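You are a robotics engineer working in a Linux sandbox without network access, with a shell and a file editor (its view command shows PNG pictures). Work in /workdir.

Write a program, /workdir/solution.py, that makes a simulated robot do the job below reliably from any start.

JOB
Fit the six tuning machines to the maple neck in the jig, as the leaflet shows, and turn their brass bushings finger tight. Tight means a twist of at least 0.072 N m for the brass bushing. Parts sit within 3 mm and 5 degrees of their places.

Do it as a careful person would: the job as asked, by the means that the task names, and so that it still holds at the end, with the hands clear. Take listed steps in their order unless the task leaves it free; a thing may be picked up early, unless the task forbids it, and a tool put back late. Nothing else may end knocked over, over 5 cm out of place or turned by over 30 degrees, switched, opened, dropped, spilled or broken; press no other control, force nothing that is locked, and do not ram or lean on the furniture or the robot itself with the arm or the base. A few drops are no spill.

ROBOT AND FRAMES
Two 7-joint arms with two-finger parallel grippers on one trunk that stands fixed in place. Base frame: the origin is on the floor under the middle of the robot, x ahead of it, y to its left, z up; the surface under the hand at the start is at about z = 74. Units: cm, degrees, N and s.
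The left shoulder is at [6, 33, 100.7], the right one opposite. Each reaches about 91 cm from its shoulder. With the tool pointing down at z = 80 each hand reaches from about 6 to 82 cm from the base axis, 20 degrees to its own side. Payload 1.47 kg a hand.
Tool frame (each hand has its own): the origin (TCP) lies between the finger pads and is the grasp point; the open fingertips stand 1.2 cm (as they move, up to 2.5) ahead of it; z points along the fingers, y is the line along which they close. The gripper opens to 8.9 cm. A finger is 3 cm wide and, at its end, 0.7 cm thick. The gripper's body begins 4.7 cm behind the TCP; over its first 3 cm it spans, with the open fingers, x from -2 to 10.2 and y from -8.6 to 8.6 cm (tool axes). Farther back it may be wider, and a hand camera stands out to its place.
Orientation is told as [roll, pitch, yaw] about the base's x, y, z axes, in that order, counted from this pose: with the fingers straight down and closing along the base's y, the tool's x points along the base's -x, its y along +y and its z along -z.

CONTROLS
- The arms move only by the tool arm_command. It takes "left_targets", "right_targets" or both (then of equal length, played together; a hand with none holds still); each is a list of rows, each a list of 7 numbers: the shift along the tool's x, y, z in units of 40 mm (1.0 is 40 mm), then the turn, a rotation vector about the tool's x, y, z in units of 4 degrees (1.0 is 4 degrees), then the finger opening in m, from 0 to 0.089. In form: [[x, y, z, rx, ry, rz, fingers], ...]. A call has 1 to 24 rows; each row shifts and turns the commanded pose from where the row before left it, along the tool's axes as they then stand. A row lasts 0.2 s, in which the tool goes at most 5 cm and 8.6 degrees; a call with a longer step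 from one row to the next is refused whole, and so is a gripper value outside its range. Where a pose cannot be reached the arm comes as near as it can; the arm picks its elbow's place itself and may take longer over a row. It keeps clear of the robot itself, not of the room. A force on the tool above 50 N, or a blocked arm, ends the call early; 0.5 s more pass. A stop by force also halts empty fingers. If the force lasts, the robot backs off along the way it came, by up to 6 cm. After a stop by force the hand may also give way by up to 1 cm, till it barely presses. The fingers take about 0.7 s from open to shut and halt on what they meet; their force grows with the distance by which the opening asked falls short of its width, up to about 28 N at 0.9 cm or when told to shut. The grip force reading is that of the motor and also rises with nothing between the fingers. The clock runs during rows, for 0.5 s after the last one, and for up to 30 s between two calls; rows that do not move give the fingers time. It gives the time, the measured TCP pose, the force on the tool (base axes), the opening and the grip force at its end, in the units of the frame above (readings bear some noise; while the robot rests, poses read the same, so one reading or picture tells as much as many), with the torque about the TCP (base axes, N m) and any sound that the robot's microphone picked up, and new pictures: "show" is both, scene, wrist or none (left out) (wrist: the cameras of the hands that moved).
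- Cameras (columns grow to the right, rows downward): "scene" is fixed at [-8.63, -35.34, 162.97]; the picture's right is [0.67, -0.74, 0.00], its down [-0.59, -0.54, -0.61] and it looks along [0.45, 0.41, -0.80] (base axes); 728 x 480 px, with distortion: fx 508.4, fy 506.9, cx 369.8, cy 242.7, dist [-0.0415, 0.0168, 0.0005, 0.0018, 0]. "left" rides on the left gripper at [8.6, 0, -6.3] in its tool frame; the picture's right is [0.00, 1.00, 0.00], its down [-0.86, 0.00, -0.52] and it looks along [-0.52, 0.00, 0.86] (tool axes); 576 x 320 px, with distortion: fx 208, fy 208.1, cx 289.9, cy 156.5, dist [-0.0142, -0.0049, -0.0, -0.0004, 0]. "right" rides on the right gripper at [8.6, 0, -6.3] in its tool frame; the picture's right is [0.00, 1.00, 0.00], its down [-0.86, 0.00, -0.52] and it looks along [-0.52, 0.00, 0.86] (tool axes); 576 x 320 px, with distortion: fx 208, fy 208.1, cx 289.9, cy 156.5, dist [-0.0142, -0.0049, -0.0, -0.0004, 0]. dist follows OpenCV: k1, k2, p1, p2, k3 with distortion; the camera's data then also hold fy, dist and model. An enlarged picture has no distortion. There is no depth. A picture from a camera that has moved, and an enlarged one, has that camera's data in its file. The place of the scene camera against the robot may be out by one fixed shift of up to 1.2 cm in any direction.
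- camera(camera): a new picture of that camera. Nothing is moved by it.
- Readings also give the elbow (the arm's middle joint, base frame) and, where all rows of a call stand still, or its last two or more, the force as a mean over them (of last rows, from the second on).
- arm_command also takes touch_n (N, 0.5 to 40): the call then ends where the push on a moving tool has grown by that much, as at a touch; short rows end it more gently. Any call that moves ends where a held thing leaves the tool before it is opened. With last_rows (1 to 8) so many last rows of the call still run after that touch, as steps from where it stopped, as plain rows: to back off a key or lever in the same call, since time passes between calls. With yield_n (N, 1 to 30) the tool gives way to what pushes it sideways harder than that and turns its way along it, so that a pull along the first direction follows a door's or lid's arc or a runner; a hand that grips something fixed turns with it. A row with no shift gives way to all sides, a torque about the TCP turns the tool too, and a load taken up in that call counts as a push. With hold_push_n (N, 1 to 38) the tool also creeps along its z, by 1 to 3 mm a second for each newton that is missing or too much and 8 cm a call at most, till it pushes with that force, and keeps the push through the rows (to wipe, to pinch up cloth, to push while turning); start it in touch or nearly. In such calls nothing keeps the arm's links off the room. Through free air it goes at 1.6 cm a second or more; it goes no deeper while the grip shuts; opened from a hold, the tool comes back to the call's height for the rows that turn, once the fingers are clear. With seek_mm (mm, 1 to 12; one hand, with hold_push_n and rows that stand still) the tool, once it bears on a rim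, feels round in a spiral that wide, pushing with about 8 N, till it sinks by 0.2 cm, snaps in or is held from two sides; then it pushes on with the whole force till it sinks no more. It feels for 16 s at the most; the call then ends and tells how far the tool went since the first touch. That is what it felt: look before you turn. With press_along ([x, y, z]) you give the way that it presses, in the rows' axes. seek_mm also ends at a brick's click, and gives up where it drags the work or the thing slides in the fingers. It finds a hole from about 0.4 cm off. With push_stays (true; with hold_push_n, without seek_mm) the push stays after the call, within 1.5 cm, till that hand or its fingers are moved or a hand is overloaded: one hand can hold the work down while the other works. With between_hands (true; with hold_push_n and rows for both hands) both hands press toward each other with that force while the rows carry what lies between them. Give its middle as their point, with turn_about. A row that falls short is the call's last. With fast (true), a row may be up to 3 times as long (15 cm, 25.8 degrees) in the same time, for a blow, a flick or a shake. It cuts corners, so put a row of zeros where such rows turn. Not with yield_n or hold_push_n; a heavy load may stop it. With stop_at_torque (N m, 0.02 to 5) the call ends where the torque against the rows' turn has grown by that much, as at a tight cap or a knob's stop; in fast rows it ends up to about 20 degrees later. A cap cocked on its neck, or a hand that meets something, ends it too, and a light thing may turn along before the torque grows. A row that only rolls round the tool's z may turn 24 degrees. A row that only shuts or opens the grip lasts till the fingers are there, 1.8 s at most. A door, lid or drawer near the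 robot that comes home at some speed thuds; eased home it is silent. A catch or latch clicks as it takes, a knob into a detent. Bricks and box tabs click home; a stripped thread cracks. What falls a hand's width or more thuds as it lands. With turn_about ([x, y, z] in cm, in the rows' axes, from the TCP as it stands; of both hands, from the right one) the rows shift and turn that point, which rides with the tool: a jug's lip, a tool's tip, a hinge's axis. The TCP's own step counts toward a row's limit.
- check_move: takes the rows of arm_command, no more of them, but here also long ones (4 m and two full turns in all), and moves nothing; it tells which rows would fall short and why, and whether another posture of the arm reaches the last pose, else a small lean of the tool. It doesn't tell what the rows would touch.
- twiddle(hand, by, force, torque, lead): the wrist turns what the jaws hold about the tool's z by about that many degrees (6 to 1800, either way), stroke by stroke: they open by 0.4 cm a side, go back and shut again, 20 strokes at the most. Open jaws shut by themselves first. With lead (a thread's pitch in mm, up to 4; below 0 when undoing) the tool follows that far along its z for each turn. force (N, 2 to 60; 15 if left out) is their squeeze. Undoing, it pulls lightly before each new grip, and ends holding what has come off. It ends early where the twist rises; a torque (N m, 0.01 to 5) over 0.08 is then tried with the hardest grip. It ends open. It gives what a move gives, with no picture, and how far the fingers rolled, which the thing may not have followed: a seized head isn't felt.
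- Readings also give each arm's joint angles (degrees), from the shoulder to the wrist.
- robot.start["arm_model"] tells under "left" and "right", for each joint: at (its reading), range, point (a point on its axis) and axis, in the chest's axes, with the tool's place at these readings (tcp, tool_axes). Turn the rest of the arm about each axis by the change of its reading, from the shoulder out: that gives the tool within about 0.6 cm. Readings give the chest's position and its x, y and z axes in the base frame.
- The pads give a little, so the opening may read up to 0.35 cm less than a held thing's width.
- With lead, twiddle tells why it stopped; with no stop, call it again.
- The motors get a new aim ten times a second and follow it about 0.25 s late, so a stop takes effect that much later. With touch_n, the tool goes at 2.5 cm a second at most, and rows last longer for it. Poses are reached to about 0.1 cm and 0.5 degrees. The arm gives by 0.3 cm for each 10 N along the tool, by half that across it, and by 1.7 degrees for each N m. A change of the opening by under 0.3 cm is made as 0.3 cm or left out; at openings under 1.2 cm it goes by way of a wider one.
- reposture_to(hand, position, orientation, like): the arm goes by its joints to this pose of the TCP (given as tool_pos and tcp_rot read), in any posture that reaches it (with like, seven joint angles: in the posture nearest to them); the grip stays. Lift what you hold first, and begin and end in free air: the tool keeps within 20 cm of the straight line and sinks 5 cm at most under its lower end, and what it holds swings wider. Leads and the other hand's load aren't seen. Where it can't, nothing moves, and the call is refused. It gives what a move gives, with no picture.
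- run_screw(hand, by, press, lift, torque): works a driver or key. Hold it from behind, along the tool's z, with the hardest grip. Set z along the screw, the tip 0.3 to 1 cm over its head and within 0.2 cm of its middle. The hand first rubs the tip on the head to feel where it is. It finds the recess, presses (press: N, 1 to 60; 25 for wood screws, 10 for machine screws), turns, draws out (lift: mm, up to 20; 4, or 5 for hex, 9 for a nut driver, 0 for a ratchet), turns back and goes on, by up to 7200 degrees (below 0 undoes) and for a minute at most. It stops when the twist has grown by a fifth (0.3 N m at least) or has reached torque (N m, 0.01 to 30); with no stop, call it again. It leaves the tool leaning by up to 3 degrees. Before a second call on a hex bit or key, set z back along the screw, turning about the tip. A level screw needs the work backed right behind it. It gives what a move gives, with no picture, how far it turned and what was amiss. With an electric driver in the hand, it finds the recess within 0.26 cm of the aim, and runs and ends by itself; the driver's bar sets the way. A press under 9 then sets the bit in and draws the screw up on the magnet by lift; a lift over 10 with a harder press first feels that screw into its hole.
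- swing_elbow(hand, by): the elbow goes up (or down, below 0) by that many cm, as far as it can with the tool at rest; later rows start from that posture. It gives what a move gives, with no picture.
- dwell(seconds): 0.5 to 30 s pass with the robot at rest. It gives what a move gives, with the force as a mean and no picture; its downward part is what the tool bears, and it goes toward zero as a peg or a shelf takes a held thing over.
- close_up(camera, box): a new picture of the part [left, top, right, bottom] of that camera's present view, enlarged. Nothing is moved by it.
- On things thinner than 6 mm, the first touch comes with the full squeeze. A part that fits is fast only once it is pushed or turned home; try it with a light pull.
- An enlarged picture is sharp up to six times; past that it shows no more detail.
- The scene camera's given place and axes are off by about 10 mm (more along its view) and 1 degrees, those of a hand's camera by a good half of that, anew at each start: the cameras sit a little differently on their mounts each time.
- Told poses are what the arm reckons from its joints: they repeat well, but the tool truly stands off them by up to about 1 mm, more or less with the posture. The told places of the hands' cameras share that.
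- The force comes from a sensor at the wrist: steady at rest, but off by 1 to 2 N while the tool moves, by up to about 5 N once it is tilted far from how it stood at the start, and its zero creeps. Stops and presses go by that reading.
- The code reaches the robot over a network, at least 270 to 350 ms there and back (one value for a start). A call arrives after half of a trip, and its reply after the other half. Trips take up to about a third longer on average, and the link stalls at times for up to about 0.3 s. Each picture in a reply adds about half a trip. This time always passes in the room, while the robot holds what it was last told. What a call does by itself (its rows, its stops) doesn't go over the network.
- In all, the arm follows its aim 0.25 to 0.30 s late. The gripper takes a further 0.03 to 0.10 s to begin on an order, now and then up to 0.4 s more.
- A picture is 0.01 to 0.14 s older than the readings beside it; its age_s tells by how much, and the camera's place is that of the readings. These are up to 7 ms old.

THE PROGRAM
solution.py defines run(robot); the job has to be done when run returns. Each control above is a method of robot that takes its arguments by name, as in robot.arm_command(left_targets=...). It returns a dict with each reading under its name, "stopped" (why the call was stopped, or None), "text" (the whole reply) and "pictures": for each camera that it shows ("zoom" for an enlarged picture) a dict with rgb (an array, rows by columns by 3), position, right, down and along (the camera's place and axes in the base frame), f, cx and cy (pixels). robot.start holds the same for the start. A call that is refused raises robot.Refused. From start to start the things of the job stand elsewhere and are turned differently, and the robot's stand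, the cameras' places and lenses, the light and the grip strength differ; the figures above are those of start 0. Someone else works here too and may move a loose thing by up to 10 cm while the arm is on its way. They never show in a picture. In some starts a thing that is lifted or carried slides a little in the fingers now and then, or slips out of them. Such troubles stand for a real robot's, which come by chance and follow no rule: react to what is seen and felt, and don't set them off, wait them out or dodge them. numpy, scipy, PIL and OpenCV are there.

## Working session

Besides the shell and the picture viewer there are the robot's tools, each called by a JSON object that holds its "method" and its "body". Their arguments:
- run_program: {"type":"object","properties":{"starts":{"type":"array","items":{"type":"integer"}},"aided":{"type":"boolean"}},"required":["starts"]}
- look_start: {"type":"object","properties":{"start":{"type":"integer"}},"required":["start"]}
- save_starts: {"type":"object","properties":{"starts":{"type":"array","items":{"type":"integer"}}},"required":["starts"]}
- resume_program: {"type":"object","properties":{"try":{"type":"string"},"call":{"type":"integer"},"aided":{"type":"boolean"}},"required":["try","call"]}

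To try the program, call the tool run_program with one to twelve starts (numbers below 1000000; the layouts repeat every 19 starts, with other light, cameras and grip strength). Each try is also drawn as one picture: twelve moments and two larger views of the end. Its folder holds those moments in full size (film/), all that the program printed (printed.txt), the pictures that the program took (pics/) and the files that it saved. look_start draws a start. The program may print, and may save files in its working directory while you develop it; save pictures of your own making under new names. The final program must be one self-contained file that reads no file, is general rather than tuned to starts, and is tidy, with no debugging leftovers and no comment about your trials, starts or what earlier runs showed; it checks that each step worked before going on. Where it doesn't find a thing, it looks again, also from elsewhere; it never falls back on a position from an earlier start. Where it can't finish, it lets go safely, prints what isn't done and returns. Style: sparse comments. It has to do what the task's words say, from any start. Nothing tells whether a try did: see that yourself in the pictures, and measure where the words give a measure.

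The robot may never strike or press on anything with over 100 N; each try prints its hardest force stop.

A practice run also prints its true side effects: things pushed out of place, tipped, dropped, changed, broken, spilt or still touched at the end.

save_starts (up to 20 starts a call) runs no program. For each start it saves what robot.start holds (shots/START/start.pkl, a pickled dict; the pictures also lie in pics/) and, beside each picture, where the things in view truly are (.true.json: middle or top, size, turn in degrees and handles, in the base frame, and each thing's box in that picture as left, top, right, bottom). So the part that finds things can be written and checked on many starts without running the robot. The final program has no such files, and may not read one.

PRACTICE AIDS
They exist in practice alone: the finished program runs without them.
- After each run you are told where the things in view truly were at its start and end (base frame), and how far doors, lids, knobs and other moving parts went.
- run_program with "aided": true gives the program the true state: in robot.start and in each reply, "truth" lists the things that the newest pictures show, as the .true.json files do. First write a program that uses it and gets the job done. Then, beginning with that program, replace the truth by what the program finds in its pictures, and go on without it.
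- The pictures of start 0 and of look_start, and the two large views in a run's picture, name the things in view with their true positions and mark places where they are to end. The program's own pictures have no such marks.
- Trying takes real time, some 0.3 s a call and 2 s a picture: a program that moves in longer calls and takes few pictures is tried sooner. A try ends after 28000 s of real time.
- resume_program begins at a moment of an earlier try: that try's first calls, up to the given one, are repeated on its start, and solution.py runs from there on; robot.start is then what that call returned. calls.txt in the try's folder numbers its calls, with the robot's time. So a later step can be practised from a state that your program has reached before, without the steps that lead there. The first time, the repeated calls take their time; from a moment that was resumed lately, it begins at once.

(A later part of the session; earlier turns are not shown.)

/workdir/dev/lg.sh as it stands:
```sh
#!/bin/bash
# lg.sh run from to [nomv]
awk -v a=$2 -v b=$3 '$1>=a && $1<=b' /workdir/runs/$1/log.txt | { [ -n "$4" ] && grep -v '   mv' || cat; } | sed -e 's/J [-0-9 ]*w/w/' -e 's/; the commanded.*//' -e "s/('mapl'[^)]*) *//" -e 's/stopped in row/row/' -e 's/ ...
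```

{"method": "run_program", "body": {"starts": [213,220,221,222,223,224,225,236], "aided": false}}

```text
start 213: the program ran to its end; ended at 1385 s after 630 calls; force stops 0; side effects: none; picture: runs/032_start213/film.png
truly, at the start (base frame, cm): maple neck middle [41.9, 26.7, 75.4], turned -93.0 degrees; tuning machine middle [52.3, -21.2, 75.9], turned 176.0 degrees; tuning machine middle [51.8, -29.9, 75.9], turned -130.0 degrees; tuning machine middle [69.9, -27.7, 75.9], turned 68.0 degrees; tuning machine middle [42.1, -28.9, 75.9], turned 147.0 degrees; tuning machine middle [64.9, -17.1, 75.9], turned 86.0 degrees; tuning machine middle [52.3, -8.4, 75.9], turned 174.0 degrees; brass bushing middle [37.6, -14.9, 74.7], turned -112.0 degrees; brass bushing middle [58.2, -17.0, 74.7], turned 155.0 degrees; brass bushing middle [51.8, -13.7, 74.7], turned -123.0 degrees; brass bushing middle [50.9, 12.7, 74.7], turned 80.0 degrees; brass bushing middle [37.4, -6.5, 74.7], turned 40.0 degrees; brass bushing middle [72.1, -18.0, 74.7], turned -172.0 degrees; small peg board middle [43.5, -16.0, 74.9], turned -90.0 degrees
truly, at the end (base frame, cm): maple neck middle [58.5, 24.7, 79.0], turned -90.0 degrees; tuning machine middle [62.1, -0.9, 78.3], turned -91.0 degrees; tuning machine middle [54.9, 3.5, 78.3], turned 88.0 degrees; tuning machine middle [54.9, 7.3, 78.3], turned 87.0 degrees; tuning machine middle [54.9, -0.3, 78.3], turned 87.0 degrees; tuning machine middle [62.1, 2.9, 78.3], turned -93.0 degrees; tuning machine middle [62.1, 6.7, 78.3], turned -91.0 degrees; brass bushing middle [56.4, 3.2, 78.9], turned -137.0 degrees; brass bushing middle [60.6, -0.6, 78.9], turned 136.0 degrees; brass bushing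 middle [60.6, 3.2, 78.9], turned -143.0 degrees; brass bushing middle [60.6, 7.0, 78.9], turned 45.0 degrees; brass bushing middle [56.4, 7.0, 78.9], turned 15.0 degrees; brass bushing middle [56.4, -0.6, 78.9], turned -134.0 degrees; small peg board middle [43.5, -16.0, 74.9], turned -90.0 degrees
1004 a bushing has moved; trying again
1016 a bushing is not where it was; trying again
clock 1385 real 1754

start 220: the program ran to its end; ended at 1377 s after 628 calls; force stops 0; side effects: none; picture: runs/032_start220/film.png
truly, at the start (base frame, cm): maple neck middle [35.4, 29.3, 75.4], turned -100.0 degrees; tuning machine middle [39.9, -38.0, 75.9], turned -120.0 degrees; tuning machine middle [32.8, -37.2, 75.9], turned -79.0 degrees; tuning machine middle [53.2, -19.8, 75.9], turned 4.0 degrees; tuning machine middle [54.6, -29.3, 75.9], turned -92.0 degrees; tuning machine middle [47.0, -28.0, 75.9], turned -137.0 degrees; tuning machine middle [47.3, -19.3, 75.9], turned -144.0 degrees; brass bushing middle [45.8, -14.2, 74.7], turned -90.0 degrees; brass bushing middle [58.7, -22.2, 74.7], turned -170.0 degrees; brass bushing middle [28.5, -10.0, 74.7], turned 163.0 degrees; brass bushing middle [40.7, -22.7, 74.7], turned 1.0 degrees; brass bushing middle [35.3, -4.5, 74.7], turned -99.0 degrees; brass bushing middle [41.5, -18.1, 74.7], turned -43.0 degrees; small peg board middle [33.5, -21.0, 74.9], turned -90.0 degrees; leaflet middle [68.1, 8.4, 87.3], turned -91.0 degrees
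truly, at the end (base frame, cm): maple neck middle [48.5, 19.6, 79.0], turned -90.0 degrees; tuning machine middle [44.9, -1.5, 78.3], turned 87.0 degrees; tuning machine middle [44.9, -5.3, 78.3], turned 88.0 degrees; tuning machine middle [52.1, -2.1, 78.3], turned -93.0 degrees; tuning machine middle [44.9, 2.3, 78.3], turned 87.0 degrees; tuning machine middle [52.1, -5.9, 78.3], turned -92.0 degrees; brass bushing middle [50.6, 1.9, 78.9], turned -103.0 degrees; brass bushing middle [46.4, -5.6, 78.9], turned 177.0 degrees; brass bushing middle [46.4, 2.0, 78.9], turned 132.0 degrees; brass bushing middle [46.4, -1.8, 78.9], turned -3.0 degrees; brass bushing middle [50.6, -1.8, 78.9], turned 167.0 degrees; brass bushing middle [50.6, -5.6, 78.9], turned -63.0 degrees; small peg board middle [33.5, -21.0, 74.9], turned -90.0 degrees
288 the tuning machine slipped out of the fingers; trying again
clock 1376 real 1699

start 221: the program ran to its end; ended at 1449 s after 659 calls; force stops 0; side effects: none; picture: runs/032_start221/film.png
truly, at the start (base frame, cm): maple neck middle [43.0, 22.9, 75.4], turned -85.0 degrees; tuning machine middle [52.6, -13.4, 75.9], turned -118.0 degrees; tuning machine middle [61.8, -27.8, 75.9], turned -156.0 degrees; tuning machine middle [52.2, -22.5, 75.9], turned 11.0 degrees; tuning machine middle [79.3, -17.8, 75.9], turned 117.0 degrees; tuning machine middle [47.9, -38.2, 75.9], turned -149.0 degrees; tuning machine middle [65.1, -39.9, 75.9], turned -157.0 degrees; brass bushing middle [68.4, -24.3, 74.7], turned 20.0 degrees; brass bushing middle [54.4, -40.2, 74.7], turned 92.0 degrees; brass bushing middle [42.1, -10.7, 74.7], turned 132.0 degrees; brass bushing middle [38.1, -10.7, 74.7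], turned -6.0 degrees; brass bushing middle [70.6, -16.5, 74.7], turned -80.0 degrees; brass bushing middle [67.9, -30.4, 74.7], turned 33.0 degrees; leaflet middle [76.1, 17.3, 87.3], turned -82.0 degrees; small peg board middle [43.5, -21.0, 74.9], turned -90.0 degrees
truly, at the end (base frame, cm): maple neck middle [58.5, 19.6, 79.0], turned -90.0 degrees; tuning machine middle [62.1, 1.7, 78.3], turned -92.0 degrees; tuning machine middle [62.1, -5.9, 78.3], turned -90.0 degrees; tuning machine middle [62.1, -2.1, 78.3], turned -91.0 degrees; tuning machine middle [54.9, -5.4, 78.3], turned 89.0 degrees; tuning machine middle [54.9, 2.3, 78.3], turned 88.0 degrees; tuning machine middle [54.9, -1.6, 78.3], turned 89.0 degrees; brass bushing middle [60.6, -5.6, 78.9], turned 5.0 degrees; brass bushing middle [56.4, -1.8, 78.9], turned 111.0 degrees; brass bushing middle [60.6, -1.8, 78.9], turned 106.0 degrees; brass bushing middle [60.6, 2.0, 78.9], turned -46.0 degrees; brass bushing middle [56.4, -5.7, 78.9], turned -88.0 degrees; brass bushing middle [56.4, 2.0, 78.9], turned 31.0 degrees; small peg board middle [43.5, -21.0, 74.9], turned -90.0 degrees
clock 1449 real 1759

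start 222: the program ran to its end; ended at 1791 s after 834 calls; force stops 0; side effects: none; picture: runs/032_start222/film.png
truly, at the start (base frame, cm): maple neck middle [40.9, 30.5, 75.4], turned -97.0 degrees; tuning machine middle [37.3, -2.4, 75.9], turned 96.0 degrees; tuning machine middle [72.3, -18.2, 75.9], turned 150.0 degrees; tuning machine middle [74.0, -30.2, 75.9], turned 19.0 degrees; tuning machine middle [49.7, -9.9, 75.9], turned -98.0 degrees; tuning machine middle [44.2, -37.0, 75.9], turned -177.0 degrees; tuning machine middle [59.8, -31.6, 75.9], turned 159.0 degrees; brass bushing middle [52.7, -17.4, 74.7], turned -42.0 degrees; brass bushing middle [56.8, -6.8, 74.7], turned -174.0 degrees; brass bushing middle [44.8, -2.5, 74.7], turned -54.0 degrees; brass bushing middle [38.6, -31.0, 74.7], turned -138.0 degrees; brass bushing middle [62.7, -8.7, 74.7], turned 115.0 degrees; brass bushing middle [37.6, -25.2, 74.7], turned 104.0 degrees; small peg board middle [38.5, -16.0, 74.9], turned -90.0 degrees; leaflet middle [74.4, 16.1, 87.3], turned -92.0 degrees
truly, at the end (base frame, cm): maple neck middle [53.5, 24.7, 79.0], turned -90.0 degrees; tuning machine middle [57.1, 2.9, 78.3], turned -93.0 degrees; tuning machine middle [57.1, -0.9, 78.3], turned -93.0 degrees; tuning machine middle [49.9, 3.5, 78.3], turned 87.0 degrees; tuning machine middle [57.1, 6.7, 78.3], turned -93.0 degrees; tuning machine middle [49.9, -0.3, 78.3], turned 88.0 degrees; tuning machine middle [49.9, 7.3, 78.3], turned 88.0 degrees; brass bushing middle [51.4, 7.0, 78.9], turned -48.0 degrees; brass bushing middle [55.6, 3.2, 78.9], turned 167.0 degrees; brass bushing middle [55.6, 7.0, 78.9], turned -75.0 degrees; brass bushing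 middle [51.4, 3.2, 78.9], turned -136.0 degrees; brass bushing middle [55.6, -0.6, 78.9], turned 86.0 degrees; brass bushing middle [51.4, -0.6, 78.9], turned 93.0 degrees; small peg board middle [38.5, -16.0, 74.9], turned -90.0 degrees
303 the tuning machine slipped out of the fingers; trying again
472 the tuning machine slipped out of the fingers; trying again
586 the neck does not go down over the posts; trying again
627 a tuning machine has come out of its pocket; trying again
655 the tuning machine slipped out of the fingers; trying again
clock 1791 real 1974

start 223: the program ran to its end; ended at 1212 s after 561 calls; force stops 0; side effects: none; picture: runs/032_start223/film.png
truly, at the start (base frame, cm): maple neck middle [36.2, 36.2, 75.4], turned -90.0 degrees; tuning machine middle [38.6, 1.4, 75.9], turned -80.0 degrees; tuning machine middle [77.7, -15.6, 75.9], turned -91.0 degrees; tuning machine middle [66.8, -11.5, 75.9], turned 96.0 degrees; tuning machine middle [49.8, -5.5, 75.9], turned 106.0 degrees; tuning machine middle [42.6, -28.4, 75.9], turned 144.0 degrees; tuning machine middle [45.9, -13.4, 75.9], turned -2.0 degrees; brass bushing middle [51.3, -15.2, 74.7], turned -6.0 degrees; brass bushing middle [59.4, -4.3, 74.7], turned 51.0 degrees; brass bushing middle [49.8, -0.1, 74.7], turned 131.0 degrees; brass bushing middle [57.9, -12.4, 74.7], turned 36.0 degrees; brass bushing middle [55.9, -8.4, 74.7], turned -109.0 degrees; brass bushing middle [55.9, -24.0, 74.7], turned -130.0 degrees; small peg board middle [38.5, -11.0, 74.9], turned -90.0 degrees; leaflet middle [73.0, 13.7, 87.3], turned -89.0 degrees
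truly, at the end (base frame, cm): maple neck middle [53.5, 29.6, 79.0], turned -90.0 degrees; tuning machine middle [49.9, 8.4, 78.3], turned 89.0 degrees; tuning machine middle [49.9, 12.2, 78.3], turned 90.0 degrees; tuning machine middle [49.9, 4.6, 78.3], turned 89.0 degrees; tuning machine middle [57.1, 4.1, 78.3], turned -90.0 degrees; brass bushing middle [51.4, 8.2, 78.9], turned -17.0 degrees; brass bushing middle [55.6, 8.2, 78.9], turned 34.0 degrees; brass bushing middle [55.6, 12.0, 78.9], turned 105.0 degrees; brass bushing middle [51.4, 12.0, 78.9], turned 32.0 degrees; brass bushing middle [55.6, 4.4, 78.9], turned -117.0 degrees; brass bushing middle [51.4, 4.3, 78.9], turned -130.0 degrees
clock 1212 real 1590

start 224: the program ran to its end; ended at 1434 s after 687 calls; force stops 0; side effects: none; picture: runs/032_start224/film.png
truly, at the start (base frame, cm): maple neck middle [34.2, 29.9, 75.4], turned -90.0 degrees; tuning machine middle [48.7, -26.8, 75.9], turned 166.0 degrees; tuning machine middle [31.9, -6.8, 75.9], turned 147.0 degrees; tuning machine middle [62.6, -15.2, 75.9], turned -137.0 degrees; tuning machine middle [39.0, -7.2, 75.9], turned 96.0 degrees; tuning machine middle [56.6, -23.3, 75.9], turned 17.0 degrees; tuning machine middle [48.7, -13.2, 75.9], turned -76.0 degrees; brass bushing middle [41.3, -22.9, 74.7], turned -70.0 degrees; brass bushing middle [44.2, -28.9, 74.7], turned 145.0 degrees; brass bushing middle [53.8, -6.9, 74.7], turned -13.0 degrees; brass bushing middle [30.2, -19.6, 75.7], turned -105.0 degrees; brass bushing middle [33.4, -15.3, 75.7], turned -25.0 degrees; brass bushing middle [45.5, -6.6, 74.7], turned -160.0 degrees; small peg board middle [33.1, -20.7, 74.9], turned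 -80.0 degrees; leaflet middle [67.1, 11.9, 87.3], turned -87.0 degrees
truly, at the end (base frame, cm): maple neck middle [48.5, 24.6, 79.0], turned -90.0 degrees; tuning machine middle [44.9, -0.3, 78.3], turned 88.0 degrees; tuning machine middle [52.1, -0.9, 78.3], turned -90.0 degrees; tuning machine middle [44.9, 7.3, 78.3], turned 89.0 degrees; tuning machine middle [52.1, 6.7, 78.3], turned -91.0 degrees; tuning machine middle [44.9, 3.4, 78.3], turned 89.0 degrees; tuning machine middle [52.1, 2.9, 78.3], turned -90.0 degrees; brass bushing middle [46.4, -0.6, 78.9], turned -75.0 degrees; brass bushing middle [46.4, 3.2, 78.9], turned 148.0 degrees; brass bushing middle [50.6, 3.2, 78.9], turned -34.0 degrees; brass bushing middle [50.6, -0.6, 78.9], turned -133.0 degrees; brass bushing middle [46.4, 7.0, 78.9], turned -45.0 degrees; brass bushing middle [50.6, 7.0, 78.9], turned 177.0 degrees; small peg board middle [33.1, -20.7, 74.9], turned -80.0 degrees
226 the tuning machine slipped out of the fingers; trying again
485 the tuning machine slipped out of the fingers; trying again
582 the neck cannot be made out over the jig; trying again
clock 1434 real 1713

start 225: the program ran to its end; ended at 1405 s after 642 calls; force stops 0; side effects: none; picture: runs/032_start225/film.png
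truly, at the start (base frame, cm): maple neck middle [33.8, 19.1, 75.4], turned -90.0 degrees; tuning machine middle [62.8, -21.2, 75.9], turned 136.0 degrees; tuning machine middle [41.1, -40.7, 75.9], turned 142.0 degrees; tuning machine middle [53.3, -17.3, 75.9], turned 177.0 degrees; tuning machine middle [68.4, -14.6, 75.9], turned 118.0 degrees; tuning machine middle [51.9, -35.5, 75.9], turned 104.0 degrees; tuning machine middle [44.7, -22.0, 75.9], turned 94.0 degrees; brass bushing middle [50.1, -10.2, 74.7], turned 138.0 degrees; brass bushing middle [52.4, -29.0, 74.7], turned 54.0 degrees; brass bushing middle [26.7, -2.7, 74.7], turned -118.0 degrees; brass bushing middle [32.6, -27.2, 75.7], turned -95.0 degrees; brass bushing middle [40.2, 15.4, 74.7], turned -88.0 degrees; brass bushing middle [43.4, -14.1, 74.7], turned 50.0 degrees; leaflet middle [68.6, 11.1, 87.3], turned -92.0 degrees; small peg board middle [34.1, -21.3, 74.9], turned -110.0 degrees
truly, at the end (base frame, cm): maple neck middle [48.5, 19.6, 79.0], turned -90.0 degrees; tuning machine middle [52.1, -5.9, 78.3], turned -91.0 degrees; tuning machine middle [44.9, -5.4, 78.3], turned 89.0 degrees; tuning machine middle [44.9, -1.5, 78.3], turned 89.0 degrees; tuning machine middle [44.9, 2.2, 78.3], turned 89.0 degrees; brass bushing middle [46.4, -1.8, 78.9], turned 61.0 degrees; brass bushing middle [46.4, 2.0, 78.9], turned -165.0 degrees; brass bushing middle [46.4, -5.6, 78.9], turned -105.0 degrees; brass bushing middle [50.6, -5.6, 78.9], turned -134.0 degrees; small peg board middle [34.1, -21.3, 74.9], turned -110.0 degrees
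261 a tuning machine has moved; trying again
271 a tuning machine is not where it was; trying again
413 the tuning machine is not down in its pocket; trying again
clock 1405 real 1723

start 236: the program ran to its end; ended at 1314 s after 606 calls; force stops 0; side effects: none; picture: runs/032_start236/film.png
truly, at the start (base frame, cm): maple neck middle [32.6, 39.8, 75.4], turned -85.0 degrees; tuning machine middle [50.6, 0.5, 75.9], turned 163.0 degrees; tuning machine middle [34.1, 4.3, 75.9], turned -93.0 degrees; tuning machine middle [55.2, -19.5, 75.9], turned 113.0 degrees; tuning machine middle [64.1, -2.9, 75.9], turned -168.0 degrees; tuning machine middle [38.0, -21.8, 75.9], turned -118.0 degrees; tuning machine middle [29.1, -19.3, 75.9], turned 27.0 degrees; brass bushing middle [44.7, -14.0, 74.7], turned 69.0 degrees; brass bushing middle [50.7, -10.2, 74.7], turned -156.0 degrees; brass bushing middle [43.4, -4.1, 74.7], turned 2.0 degrees; brass bushing middle [40.1, 7.5, 74.7], turned 33.0 degrees; brass bushing middle [48.4, -17.0, 74.7], turned -97.0 degrees; brass bushing middle [53.9, -5.1, 74.7], turned 69.0 degrees; small peg board middle [33.5, -6.0, 74.9], turned -90.0 degrees; leaflet middle [68.6, 28.1, 87.3], turned -89.0 degrees
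truly, at the end (base frame, cm): maple neck middle [48.5, 34.7, 79.0], turned -90.0 degrees; tuning machine middle [44.9, 13.5, 78.3], turned 87.0 degrees; tuning machine middle [44.9, 9.7, 78.3], turned 89.0 degrees; tuning machine middle [44.9, 17.3, 78.3], turned 87.0 degrees; brass bushing middle [46.4, 17.0, 78.9], turned 66.0 degrees; brass bushing middle [50.6, 9.4, 78.9], turned -165.0 degrees; brass bushing middle [50.6, 17.0, 78.9], turned -13.0 degrees; brass bushing middle [46.4, 9.4, 78.9], turned -1.0 degrees; brass bushing middle [46.4, 13.2, 78.9], turned -104.0 degrees; brass bushing middle [50.6, 13.2, 78.9], turned 54.0 degrees
clock 1314 real 1667
```

```bash
cd /workdir && cp -r src bak/src_run032 && dev/lg.sh 032_start222 440 660 | cut -c1-170 | grep -v "^ *[0-9]* pic" | head -150
```

```text
 440 mv r [51.45 3.15 85.54] [-44.7 -0.9 -0.2] u96 w 0.55 F [0.2, 0.6, -0.6] M [-0.11, 0.02, 0.0] miss [ 0.07 0.04 -0.08] 
 442 mv r [51.41 3.19 82.15] [-44.6 -0.9 -0.2] u96 w 0.55 F [0.2, 0.0, -0.6] M [-0.01, 0.01, 0.0] miss [0.03 0.08 0.03] 
 442 fit gauge [72] 0.96 [51.43 3.12 77.55] y89.8 t0.9 d [-0. -0. -0.] [0.2 0.9 0. ]
 442 fit sight_jig [72] 0.77 [53.57 3.06 74.02] y-0.0 t0.0 d [ 0.06 -0.02 0. ] [-0. 0. 0.1]
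 444 mv r [51.39 3.15 81.9 ] [-44.1 -1.7 0.4] u95 w 0.55 F [0.2, 0.5, -0.7] M [-0.09, 0.02, 0.01] miss [-0. 0.03 -0.04] 
 447 mv r [51.46 3.12 80.97] [-44.6 -1.9 -0.1] u94 w 0.55 F [-2.8, -1.5, 4.8] M [-0.09, 0.11, -0.01] miss [ 0.07 -0. 0.28] 
 448 mv r [51.46 3.12 80.97] [-44.6 -2. -0.1] u94 w 1.8 F [-0.1, 0.1, -0.1] M [-0.03, -0.03, 0.01] miss [ 0.03 -0. 0.14] 
 450 mv r [51.5 3.11 84.19] [-44.6 -1.9 -0.1] u95 w 1.8 F [0.2, 0.6, -0.1] M [-0.1, 0.02, 0.01] miss [ 0.06 -0.01 -0.21] 
 450 fit sight_jig [73] 0.77 [53.57 3.07 74.02] y0.0 t0.0 d [ 0.06 -0.01 0. ] [-0. 0. 0.1]
 450 fit seated [73] 0.95 [51.51 3.01 76.47] y90.0 t4.2 d [0.01 0.02 0. ] [-4. -1.4 0. ]
 450 STEP fit_tuner (5,) call 218 real 430
 454 mv r [ 43.63 -35.45 84.78] [-55.4 -0.1 0.1] u128 w 1.8 F [0.1, 0.3, -0.2] M [-0.08, 0.0, 0.0] miss [ 0.17 0.04 -0.27] 
 459 mv r [ 45.15 -35.9 84.94] [-135.4 -0.1 0.1] u49 w 1.8 F [0.2, 0.3, -0.3] M [-0.05, 0.02, 0.0] miss [ 0.05 -0.03 -0.11] 
 459 identify tuning machine [74, 75] 0.98 [ 44.28 -35.54 74.07] y-176.8 t0.1 foot 74.07
 462 mv r [ 44.24 -35.58 81.64] [-176.9 -0.3 0. ] u7 w 1.8 F [-0.1, 0.3, -0.3] M [-0.07, -0.02, 0.01] miss [-0.04 -0.04 -0.01] 
 462 fit pick [76] 0.94 [ 44.18 -35.58 74.02] y-176.3 t0.0 d [-0.08 -0.04 0. ] [-0. -0. 0.6]
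 464 mv r [ 44.17 -35.57 80.88] [-176.2 -0.2 0. ] u8 w 1.8 F [0.3, 0.1, -0.2] M [-0.03, 0.04, 0.01] miss [-0.01 0.01 -0.07] 
 466 mv r [ 44.19 -35.54 78.66] [-176.2 0.2 0.1] u7 w 1.8 F [0.1, 0.1, -0.3] M [-0.03, 0.0, 0.0] miss [0.01 0.04 0.01] 
 467 mv r [ 44.2 -35.54 78.65] [-176.2 0.2 0.1] u7 w 0.55 F [0.0, 0.3, -0.3] M [-0.05, 0.02, 0.0] miss [ 0.01 0.02 -0.01] 
 469 mv r [ 44.13 -35.5 82.88] [-176.2 0.2 0.1] u7 w 0.55 F [0.0, 0.5, -0.6] M [-0.08, 0.0, 0.0] miss [-0.06 0.05 0.03] 
 472 mv r [ 48.78 -13.85 84.86] [125.3 0.2 0.2] u-79 w 0.0 F [0.4, 0.2, -0.4] M [-0.04, 0.04, 0.01] miss [ -2.63 -13.12 -1.19] ['row 10 (right hand): the held thing left 
 472 PRINT the tuning machine slipped out of the fingers; trying again
 473 mv r [ 48.77 -13.87 84.85] [125.3 0.2 0.1] u-79 w 1.8 F [0.1, 0.0, -0.4] M [-0.02, 0.02, 0.01] miss [-0.01 -0.02 -0.01] 
 474 mv r [ 48.77 -13.87 84.86] [125.3 0.2 0.1] u-79 w 2.29 F [0.1, 0.1, -0.4] M [-0.04, 0.0, 0.01] miss [-0. -0.01 0. ] 
 475 mv r [ 48.76 -13.91 85.5 ] [125.3 0.2 0.1] u-79 w 2.29 F [0.2, 0.3, -0.3] M [-0.08, 0.02, -0.01] miss [-0.01 -0.04 0. ] 
 475 STEP fit_tuner (5,) call 232 real 446
 477 mv r [ 47.5 -15.75 90.76] [90.1 0.1 -0.1] u-113 w 2.29 F [0.0, 0.2, -0.1] M [-0.05, 0.0, -0.01] miss [-0. 0.05 0.05] 
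 485 mv r [ 46.66 -13.68 90.71] [-78.7 0.1 0.1] u76 w 2.29 F [-0.1, 0.5, -0.3] M [-0.09, -0.02, 0.0] miss [-0.02 -0.02 -0.01] 
 487 mv r [ 46.41 -12.92 90.77] [-15. 0. -0.1] u138 w 2.29 F [0.2, 0.1, -0.2] M [-0.03, 0.02, 0.01] miss [-0. 0.03 0.06] 
 493 mv r [ 46.69 -20.95 85.02] [-34.8 0.1 -0.2] u129 w 2.29 F [0.0, 0.3, -0.2] M [-0.07, -0.01, 0.01] miss [ 0.05 0.04 -0.03] 
 496 mv r [ 48.37 -20.75 85.05] [-115.2 -0.1 -0.3] u49 w 2.29 F [0.0, 0.2, 0.1] M [-0.05, -0.01, 0.0] miss [ 0.07 0.02 -0. ] 
 496 identify tuning machine [79, 80] 0.87 [ 48.63 -21.04 74.06] y141.3 t0.4 foot 74.05
 504 mv r [ 46.72 -21.02 85.07] [-34.9 0.2 0.2] u129 w 2.29 F [0.2, 0.3, -0.4] M [-0.07, 0.02, 0.0] miss [0.02 0.01 0.02] 
 508 mv r [ 48.35 -20.82 85.08] [-115.1 0. 0.2] u49 w 2.29 F [-0.2, -0.1, -0.2] M [0.0, -0.05, 0.0] miss [-0.02 -0. 0.03] 
 508 identify tuning machine [81, 82] 0.87 [ 48.57 -20.96 74.07] y142.8 t1.0 foot 74.06
 513 mv r [ 48.6 -20.9 81.63] [142.5 0. 0. ] u-53 w 1.8 F [0.1, 0.1, -0.1] M [-0.04, 0.01, 0.0] miss [ 0.01 0.08 -0.02] 
 513 fit pick [83] 0.90 [ 48.52 -21.03 74.02] y142.2 t0.0 d [-0.08 -0.04 0. ] [-0. 0. -0.6]
 515 mv r [ 48.5 -20.98 81.03] [142.2 0.1 0. ] u-54 w 1.8 F [-0.1, -0.1, 0.1] M [-0.01, -0.03, 0.0] miss [-0.02 0.05 0.08] 
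 517 mv r [ 48.5 -21.01 78.61] [142.2 0.1 0. ] u-54 w 1.8 F [0.1, 0.3, 0.0] M [-0.06, 0.01, 0.0] miss [-0.02 0.02 -0.04] 
 518 mv r [ 48.49 -21.01 78.62] [142.2 0.1 -0.1] u-54 w 0.55 F [0.0, 0.1, -0.1] M [-0.03, -0.01, 0.0] miss [-0.02 0.01 -0.01] 
 520 mv r [ 48.49 -21.1 82.85] [142.2 0.1 -0.1] u-53 w 0.55 F [0.2, 0.2, -0.5] M [-0.03, 0.0, -0.01] miss [-0.01 -0.09 0.02] 
 523 mv r [51.41 -0.74 85.94] [89.9 -0.1 0.1] u-125 w 0.55 F [0.0, 0.2, -0.9] M [-0.06, -0.01, 0.0] miss [ 0.01 -0.06 -0.08] 
 523 fit gauge [84] 0.81 [51.31 -0.68 81.4 ] y90.7 t0.9 d [-0.04 0.06 -0. ] [-0.3 -0.4 -0.6]
 525 mv r [51.44 -0.71 85.66] [89.5 0.5 -0.4] u-127 w 0.55 F [-0.2, 0.1, -0.7] M [-0.04, -0.03, 0.0] miss [-0.01 -0.01 0.03] 
 528 mv r [51.4 -0.74 82.2 ] [89.1 0.5 -0.4] u-127 w 0.55 F [0.2, 0.0, -0.5] M [-0.02, 0.02, 0.0] miss [-0.05 -0.04 0.07] 
 528 fit gauge [85] 0.82 [51.37 -0.75 77.63] y89.2 t0.3 d [ 0.01 0. -0. ] [-0.2 0.5 0.6]
 528 fit sight_jig [85] 0.85 [53.46 3.11 74.02] y-0.2 t0.0 d [-0.05 0.02 0. ] [-0. 0. -0.]
 530 mv r [51.4 -0.7 81.93] [89.8 0. -0.5] u-126 w 0.55 F [0.1, 0.4, -0.8] M [-0.07, 0.01, -0.01] miss [ 0.02 -0.02 0. ] 
 532 mv r [51.44 -0.67 81. ] [89.7 0. -0.4] u-126 w 0.55 F [-1.8, -0.9, 5.5] M [-0.1, 0.08, 0.0] miss [0.06 0.01 0.32] 
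 534 mv r [51.43 -0.68 81. ] [89.7 0. -0.4] u-126 w 1.8 F [0.0, 0.1, -0.6] M [-0.03, -0.01, 0.0] miss [ 0.02 -0. 0.16] 
 536 mv r [51.3 -0.68 84.13] [89.8 0.1 -0.8] u-126 w 1.8 F [0.0, 0.0, -0.4] M [-0.03, -0.01, -0.01] miss [-0.12 -0. -0.29] 
 536 fit sight_jig [86] 0.87 [53.47 3.1 74.02] y-0.2 t0.0 d [-0.04 0.02 0. ] [ 0. 0. -0.1]
 536 fit seated [86] 0.91 [51.36 -0.73 76.41] y89.2 t0.9 d [ 0.01 -0.01 0. ] [-0.7 0.6 -0.6]
 536 STEP lay_neck () call 261 real 493
 538 mv r [53.36 2.28 85.9 ] [90. 0.1 0. ] u-127 w 8.01 F [-0.1, 0.0, -0.4] M [-0.01, -0.02, 0.0] miss [ 0.03 -0.02 -0.09] 
 538 fit sight_jig [87] 0.88 [53.51 3.09 74.02] y-0.2 t0.0 d [-0.01 0. -0. ] [ 0. 0. -0.]
 538 fit seated [87] 0.79 [55.62 6.91 76.41] y-90.4 t0.7 d [-0.01 0.03 0. ] [-0.4 -0.6 -0.2]
 538 fit sight_jig [87] 0.88 [53.51 3.09 74.02] y-0.2 t0.0 d [-0.01 0. -0. ] [ 0. 0. -0.]
 538 fit seated [87] 0.88 [55.69 3.06 76.41] y-89.9 t1.0 d [0.07 0.01 0. ] [-0.9 -0.5 0.2]
 538 fit sight_jig [87] 0.88 [53.51 3.09 74.02] y-0.2 t0.0 d [-0.01 0. -0. ] [ 0. 0. -0.]
 538 fit seated [87] 0.88 [55.61 -0.71 76.41] y-90.8 t0.8 d [0. 0. 0.] [-0.6 -0.5 -0.6]
 538 fit sight_jig [87] 0.88 [53.51 3.09 74.02] y-0.2 t0.0 d [-0.01 0. -0. ] [ 0. 0. -0.]
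 538 fit seated [87] 0.78 [51.42 6.95 76.41] y90.2 t0.6 d [0.01 0.06 0. ] [-0.1 0.6 0.4]
 538 fit sight_jig [87] 0.88 [53.51 3.09 74.02] y-0.2 t0.0 d [-0.01 0. -0. ] [ 0. 0. -0.]
 538 fit seated [87] 0.90 [51.4 3.07 76.41] y89.8 t0.7 d [ 0.01 -0.01 0. ] [-0.5 0.5 -0. ]
 538 fit sight_jig [87] 0.88 [53.51 3.09 74.02] y-0.2 t0.0 d [-0.01 0. -0. ] [ 0. 0. -0.]
 538 fit seated [87] 0.83 [51.38 -0.74 76.41] y89.0 t0.7 d [-0.01 -0.01 0. ] [-0.3 0.6 -0.8]
 544 mv r [ 28.07 -44.93 103.01] [151.3 0.1 0.1] u-0 w 8.01 F [-0.1, 0.2, -0.4] M [-0.05, -0.02, 0.0] miss [0.07 0.07 0.01] 
 546 mv r [ 28. -44.97 103.01] [151.3 0.1 0. ] u-0 w 8.01 F [0.3, 0.3, -0.2] M [-0.07, 0.03, 0.01] miss [0. 0.03 0.01] 
 550 mv l [38.79 9.71 90.3 ] [75. 9.7 0.2] u-85 w 2.16 F [0.1, -0.3, 0.4] M [0.03, -0.01, 0.02] miss [-0.05 -0.1 0.05] 
 554 mv l [44.21 53.55 90.12] [74.9 10.3 -0.3] u-143 w 2.16 F [0.6, 0.3, 0.1] M [-0.03, 0.05, 0.0] miss [ 0.06 0.06 -0.13] 
 554 fit measure_neck [88, 89] 0.99 [38.37 9.2 74.01] y-6.9 t0.0 d [ 0.04 -0.32 -0.01] [ 0. -0. 0.1]
 557 mv l [41.74 30.43 92.51] [90.1 7.9 0. ] u-98 w 2.16 F [0.2, 0.4, 0.0] M [-0.05, 0.01, 0.01] miss [-0.01 -0.06 -0.05] 
 559 mv l [41.14 32.31 85.96] [83. 0.1 0.2] u-96 w 6.36 F [0.4, 0.1, -0.3] M [-0.01, 0.04, 0.02] miss [-0.01 -0.03 0.05] 
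 559 fit pick_neck [91] 0.99 [38.41 9.2 73.99] y-7.0 t0.0 d [ 0.08 -0. -0.02] [-0. 0. -0.1]
 560 mv l [41.21 32.4 79.87] [83. 0.1 0.3] u-96 w 6.36 F [0.3, 0.1, 0.2] M [-0.02, 0.01, 0.02] miss [-0.02 0.08 -0.02] 
 563 mv l [41.25 32.31 76.89] [82.9 0.1 -0.2] u-96 w 6.36 F [0.4, 0.1, -0.1] M [-0.01, 0.04, 0.02] miss [ 0.02 -0.01 -0. ] 
 564 mv l [41.27 32.33 76.9 ] [83.1 0.1 -0.2] u-96 w 4.75 F [-1.5, 0.0, 2.2] M [-0.04, -0.08, 0.0] miss [0.03 0.01 0.01] 
 566 mv l [41.21 32.34 78.85] [83. 0.1 -0.1] u-96 w 4.75 F [0.4, 0.1, -5.0] M [-0.02, 0.03, 0.01] miss [-0.04 0.02 -0.05] 
 569 mv l [53.46 26.43 87.44] [89.9 -0.1 -0.5] u-82 w 4.75 F [-0.5, 0.5, -4.6] M [-0.19, 0.02, -0.13] miss [-0.06 -0.07 -0.07] 
 573 mv r [53.31 4.62 91.77] [90. 12.1 0. ] u-135 w 8.01 F [0.2, 0.3, -0.5] M [-0.07, 0.01, 0.0] miss [-0.05 0.08 -0.08] 
 573 fit sight_jig [93] 0.93 [53.5 3.16 74.02] y-0.1 t0.0 d [-0.02 0.08 0. ] [-0. 0. 0.]
 573 fit sight_neck [93, 94] 0.15 [53.55 2.79 85.36] y0.1 t1.2 d [ 0.02 -0.28 0.33] [-1.4 0.2 0.3]
 573 fit sight_neck [93, 94] 0.94 [53.42 3.7 80.82] y-0.3 t7.9 d [ 0.02 0.01 -0.53] [ 7.7 -0.1 -0.1]
 576 mv l [53.54 26.64 85.7 ] [90.6 7.5 -0.1] u-93 w 4.75 F [0.2, 0.0, -4.9] M [-0.01, 0.0, 0.0] miss [0.04 0.02 0.07] 
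 576 fit sight_jig [95] 0.94 [53.5 3.17 74.02] y-0.2 t0.0 d [-0.02 0.09 0. ] [-0. -0. -0.]
 576 fit sight_neck [95, 96] 0.85 [53.63 3.22 81.74] y0.4 t1.1 d [-0.07 -0.05 -0.09] [ 0.8 -0. -0.1]
 579 mv l [53.56 26.71 84.07] [90.2 8.5 0.1] u-96 w 4.75 F [0.3, -0.1, -4.6] M [0.02, 0.01, 0.01] miss [-0.02 0.03 -0.05] 
 579 fit sight_jig [97] 0.94 [53.5 3.18 74.02] y-0.2 t0.0 d [-0.01 0.09 0. ] [-0. 0. -0.]
 579 fit sight_neck [97, 98] 0.88 [53.47 3.21 80.48] y-0.1 t0.5 d [-0.01 -0.03 0.15] [ 0.4 -0.2 0. ]
 581 mv l [53.62 26.74 84. ] [90.2 9. 0.2] u-97 w 4.75 F [0.2, 0.2, -4.5] M [-0.01, -0.01, 0.01] miss [0.03 0.02 0.03] 
 585 mv l [53.62 26.72 81.47] [90.2 9. 0.2] u-98 w 4.75 F [0.4, 0.4, -2.6] M [-0.04, 0.01, 0.03] miss [ 0.03 -0. 1. ] ["row 17 (left hand): the force on the tool changed 
 586 mv l [53.51 26.72 84.4 ] [90.2 9. 0.3] u-97 w 4.75 F [0.1, -0.3, -5.0] M [0.04, 0.0, 0.01] miss [-0.11 0. -0.07] 
 586 PRINT the neck does not go down over the posts; trying again
 588 mv l [53.49 26.8 87.49] [90.2 9. 0.2] u-96 w 4.75 F [0.1, -0.1, -4.9] M [0.01, -0.01, 0.01] miss [-0.02 0.08 0.09] 
 591 mv r [ 33.99 -22.06 102.96] [91.3 0. -0.2] u-110 w 8.01 F [-0.2, 0.0, -0.5] M [-0.02, -0.03, 0.0] miss [-0.01 -0.06 -0.04] 
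 593 mv r [ 33.95 -22.03 102.99] [91.5 -0.1 0.1] u-110 w 8.01 F [0.0, 0.4, -0.5] M [-0.08, 0.0, 0.01] miss [-0.05 -0.03 -0.01] 
 595 mv r [ 27.98 -45. 103.02] [151.3 0.1 -0.1] u0 w 8.01 F [-0.1, 0.2, -0.2] M [-0.05, -0.01, 0.0] miss [-0.02 0. 0.02] 
 597 mv r [ 27.97 -44.99 102.96] [151.3 0. 0. ] u-0 w 8.01 F [-0.1, 0.3, -0.6] M [-0.06, -0.03, -0.01] miss [-0.03 0.01 -0.04] 
 602 mv l [41.27 32.59 80.29] [83.6 9.2 -0.1] u-116 w 4.75 F [0.3, 0.1, -4.4] M [0.0, 0.02, 0.01] miss [ 0.02 0.04 -0.09] 
 606 mv l [41.35 32.46 77.5 ] [83.4 9.2 0.1] u-119 w 4.75 F [0.4, -0.3, -4.2] M [0.04, 0.02, 0.0] miss [ 0.1 -0.09 0.72] ["row 17 (left hand): the force on the tool chang
 608 mv l [41.36 32.45 77.52] [83.4 9.2 0.1] u-119 w 6.4 F [0.3, -0.1, 0.0] M [0.02, 0.01, 0.01] miss [ 0.01 -0.01 0.02] 
 609 mv l [41.26 32.49 81.48] [83.5 9.2 0.1] u-115 w 6.4 F [0.2, 0.1, -0.3] M [-0.03, 0.01, 0.0] miss [-0.09 0.04 -0.03] 
 609 STEP lay_neck () call 300 real 556
 613 mv l [ 28.09 44.95 103.08] [-151.6 -0.2 0. ] u0 w 6.4 F [0.3, -0.1, 0.0] M [0.01, 0.01, 0.01] miss [ 0.09 -0.05 0.08] 
 617 mv r [53.25 2.37 86. ] [90.2 -0.1 0.1] u-126 w 8.01 F [-0.6, 0.3, -0.3] M [-0.06, -0.08, -0.01] miss [-0.08 0.07 0.01] 
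 617 fit sight_jig [99] 0.83 [53.49 3.15 74.02] y-0.2 t0.0 d [-0.02 0.06 -0. ] [ 0. 0. -0.]
 617 fit seated [99] 0.90 [55.6 6.97 76.4 ] y-90.6 t0.7 d [-0.01 0.03 0. ] [-0.4 -0.6 -0.4]
 617 fit sight_jig [99] 0.83 [53.49 3.15 74.02] y-0.2 t0.0 d [-0.02 0.06 -0. ] [ 0. 0. -0.]
 617 fit seated [99] 0.92 [55.6 3.12 76.4 ] y-90.1 t1.0 d [-0. -0. 0.] [-0.9 -0.5 0.1]
 617 fit sight_jig [99] 0.83 [53.49 3.15 74.02] y-0.2 t0.0 d [-0.02 0.06 -0. ] [ 0. 0. -0.]
 617 fit seated [99] 0.96 [55.61 -0.72 76.41] y-89.9 t0.9 d [ 0.02 -0.04 0. ] [-0.7 -0.5 0.3]
 617 fit sight_jig [99] 0.83 [53.49 3.15 74.02] y-0.2 t0.0 d [-0.02 0.06 -0. ] [ 0. 0. -0.]
 617 fit seated [99] 0.78 [51.4 6.96 76.41] y89.8 t0.7 d [0.01 0.02 0. ] [-0.3 0.6 -0. ]
 617 fit sight_jig [99] 0.83 [53.49 3.15 74.02] y-0.2 t0.0 d [-0.02 0.06 -0. ] [ 0. 0. -0.]
 617 fit seated [99] 0.87 [51.37 3.16 76.41] y89.7 t0.7 d [-0.01 0.02 0. ] [-0.4 0.5 -0.2]
 617 fit sight_jig [99] 0.83 [53.49 3.15 74.02] y-0.2 t0.0 d [-0.02 0.06 -0. ] [ 0. 0. -0.]
 617 fit seated [99] 0.46 [51.41 -0.68 76.4 ] y92.0 t0.9 d [ 0.05 -0.08 0. ] [0.3 0.8 2.2]
 624 mv r [50.8 0.46 85.8 ] [-79.3 0.1 0.1] u64 w 8.01 F [0.1, 0.4, -0.2] M [-0.06, 0.0, 0.0] miss [-0.05 -0. -0.01] 
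 627 mv r [49.83 -0.37 85.66] [ 0. 0. -0.2] u143 w 8.01 F [0.2, 0.1, -0.5] M [-0.04, 0.02, -0.01] miss [ 0. -0.05 -0.07] 
 627 fit sight_jig [100] 0.92 [53.5 3.17 74.02] y-0.0 t0.0 d [-0.02 0.09 -0. ] [ 0. -0. 0.1]
 627 fit seated [100] 0.40 [51.11 -0.56 76.39] y90.3 t1.1 d [-0.26 0.06 0. ] [0.3 1.1 0.3]
 627 PRINT a tuning machine has come out of its pocket; trying again
 627 STEP fit_tuner (5,) call 306 real 566
 630 mv r [ 33.94 -21.94 103.01] [-48.7 0. 0.2] u110 w 8.01 F [0.4, 0.5, -0.4] M [-0.11, 0.04, 0.0] miss [-0.06 0.06 0.01] 
 634 mv r [ 33.93 -21.97 103. ] [-48.5 0. -0.2] u110 w 8.01 F [0.1, 0.5, -0.3] M [-0.09, 0.0, -0.01] miss [-0.07 0.03 0. ] 
 637 mv r [49. -0.03 87.45] [-13.6 -0.2 -0.2] u129 w 8.01 F [0.2, 0.4, -0.3] M [-0.08, 0.0, 0.0] miss [ 0.11 0.01 -0. ] 
 640 mv r [50.4 0.73 87.55] [-93.6 0.1 -0.3] u50 w 8.01 F [-0.2, 0.4, -0.2] M [-0.07, -0.04, -0.01] miss [ 0.04 -0.04 0.1 ] 
 640 identify tuning machine [101, 102] 0.84 [51.35 -0.48 77.43] y-174.6 t90.1 foot 76.40
 649 mv r [47.62 -1.14 83.07] [-178. 0.1 -0.1] u-35 w 1.72 F [0.4, 0.5, 0.0] M [-0.09, 0.05, 0.0] miss [-0.03 0.05 -0.08] 
 649 fit pick [103] 0.87 [51.34 -0.56 77.43] y-174.6 t90.1 d [-0.01 -0.08 0. ] [-0. -0. -0.]
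 650 mv r [47.62 -1.23 82.4 ] [-177.8 0.1 -0.1] u-35 w 1.76 F [-0.2, 0.2, -0.3] M [-0.05, -0.06, 0.01] miss [-0.01 0.04 -0.05] 
 652 mv r [47.63 -1.25 80.15] [-177.8 0.1 -0.1] u-35 w 1.72 F [0.1, 0.3, -0.3] M [-0.06, 0.0, 0.01] miss [-0. 0.02 0. ] 
 654 mv r [47.6 -1.25 80.12] [-177.8 0.1 -0.1] u-35 w 0.53 F [0.0, 0.3, -0.2] M [-0.06, 0.01, 0.0] miss [-0.03 0.01 -0.03] 
 655 mv r [47.59 -1.3 84.35] [-177.8 0.1 -0.1] u-35 w 0.0 F [0.0, 0.5, -0.3] M [-0.09, 0.0, -0.01] miss [-0.03 -0.05 0.02] 
 655 PRINT the tuning machine slipped out of the fingers; trying again
 656 mv r [47.62 -1.28 84.34] [-177.8 0.1 -0.1] u-35 w 1.8 F [0.0, 0.2, -0.3] M [-0.05, -0.01, 0.0] miss [ 0.02 -0. -0. ] 
 658 mv r [47.62 -1.28 84.34] [-177.8 0.1 -0.1] u-35 w 2.29 F [0.1, 0.2, -0.5] M [-0.05, 0.0, 0.0] miss [ 0.01 -0. -0. ] 
 659 mv r [47.64 -1.26 85.5 ] [-177.8 0.1 -0.1] u-35 w 2.29 F [0.0, 0.4, -0.4] M [-0.08, -0.01, -0.01] miss [0.02 0.02 0. ] 
 659 STEP fit_tuner (5,) call 321 real 590
```

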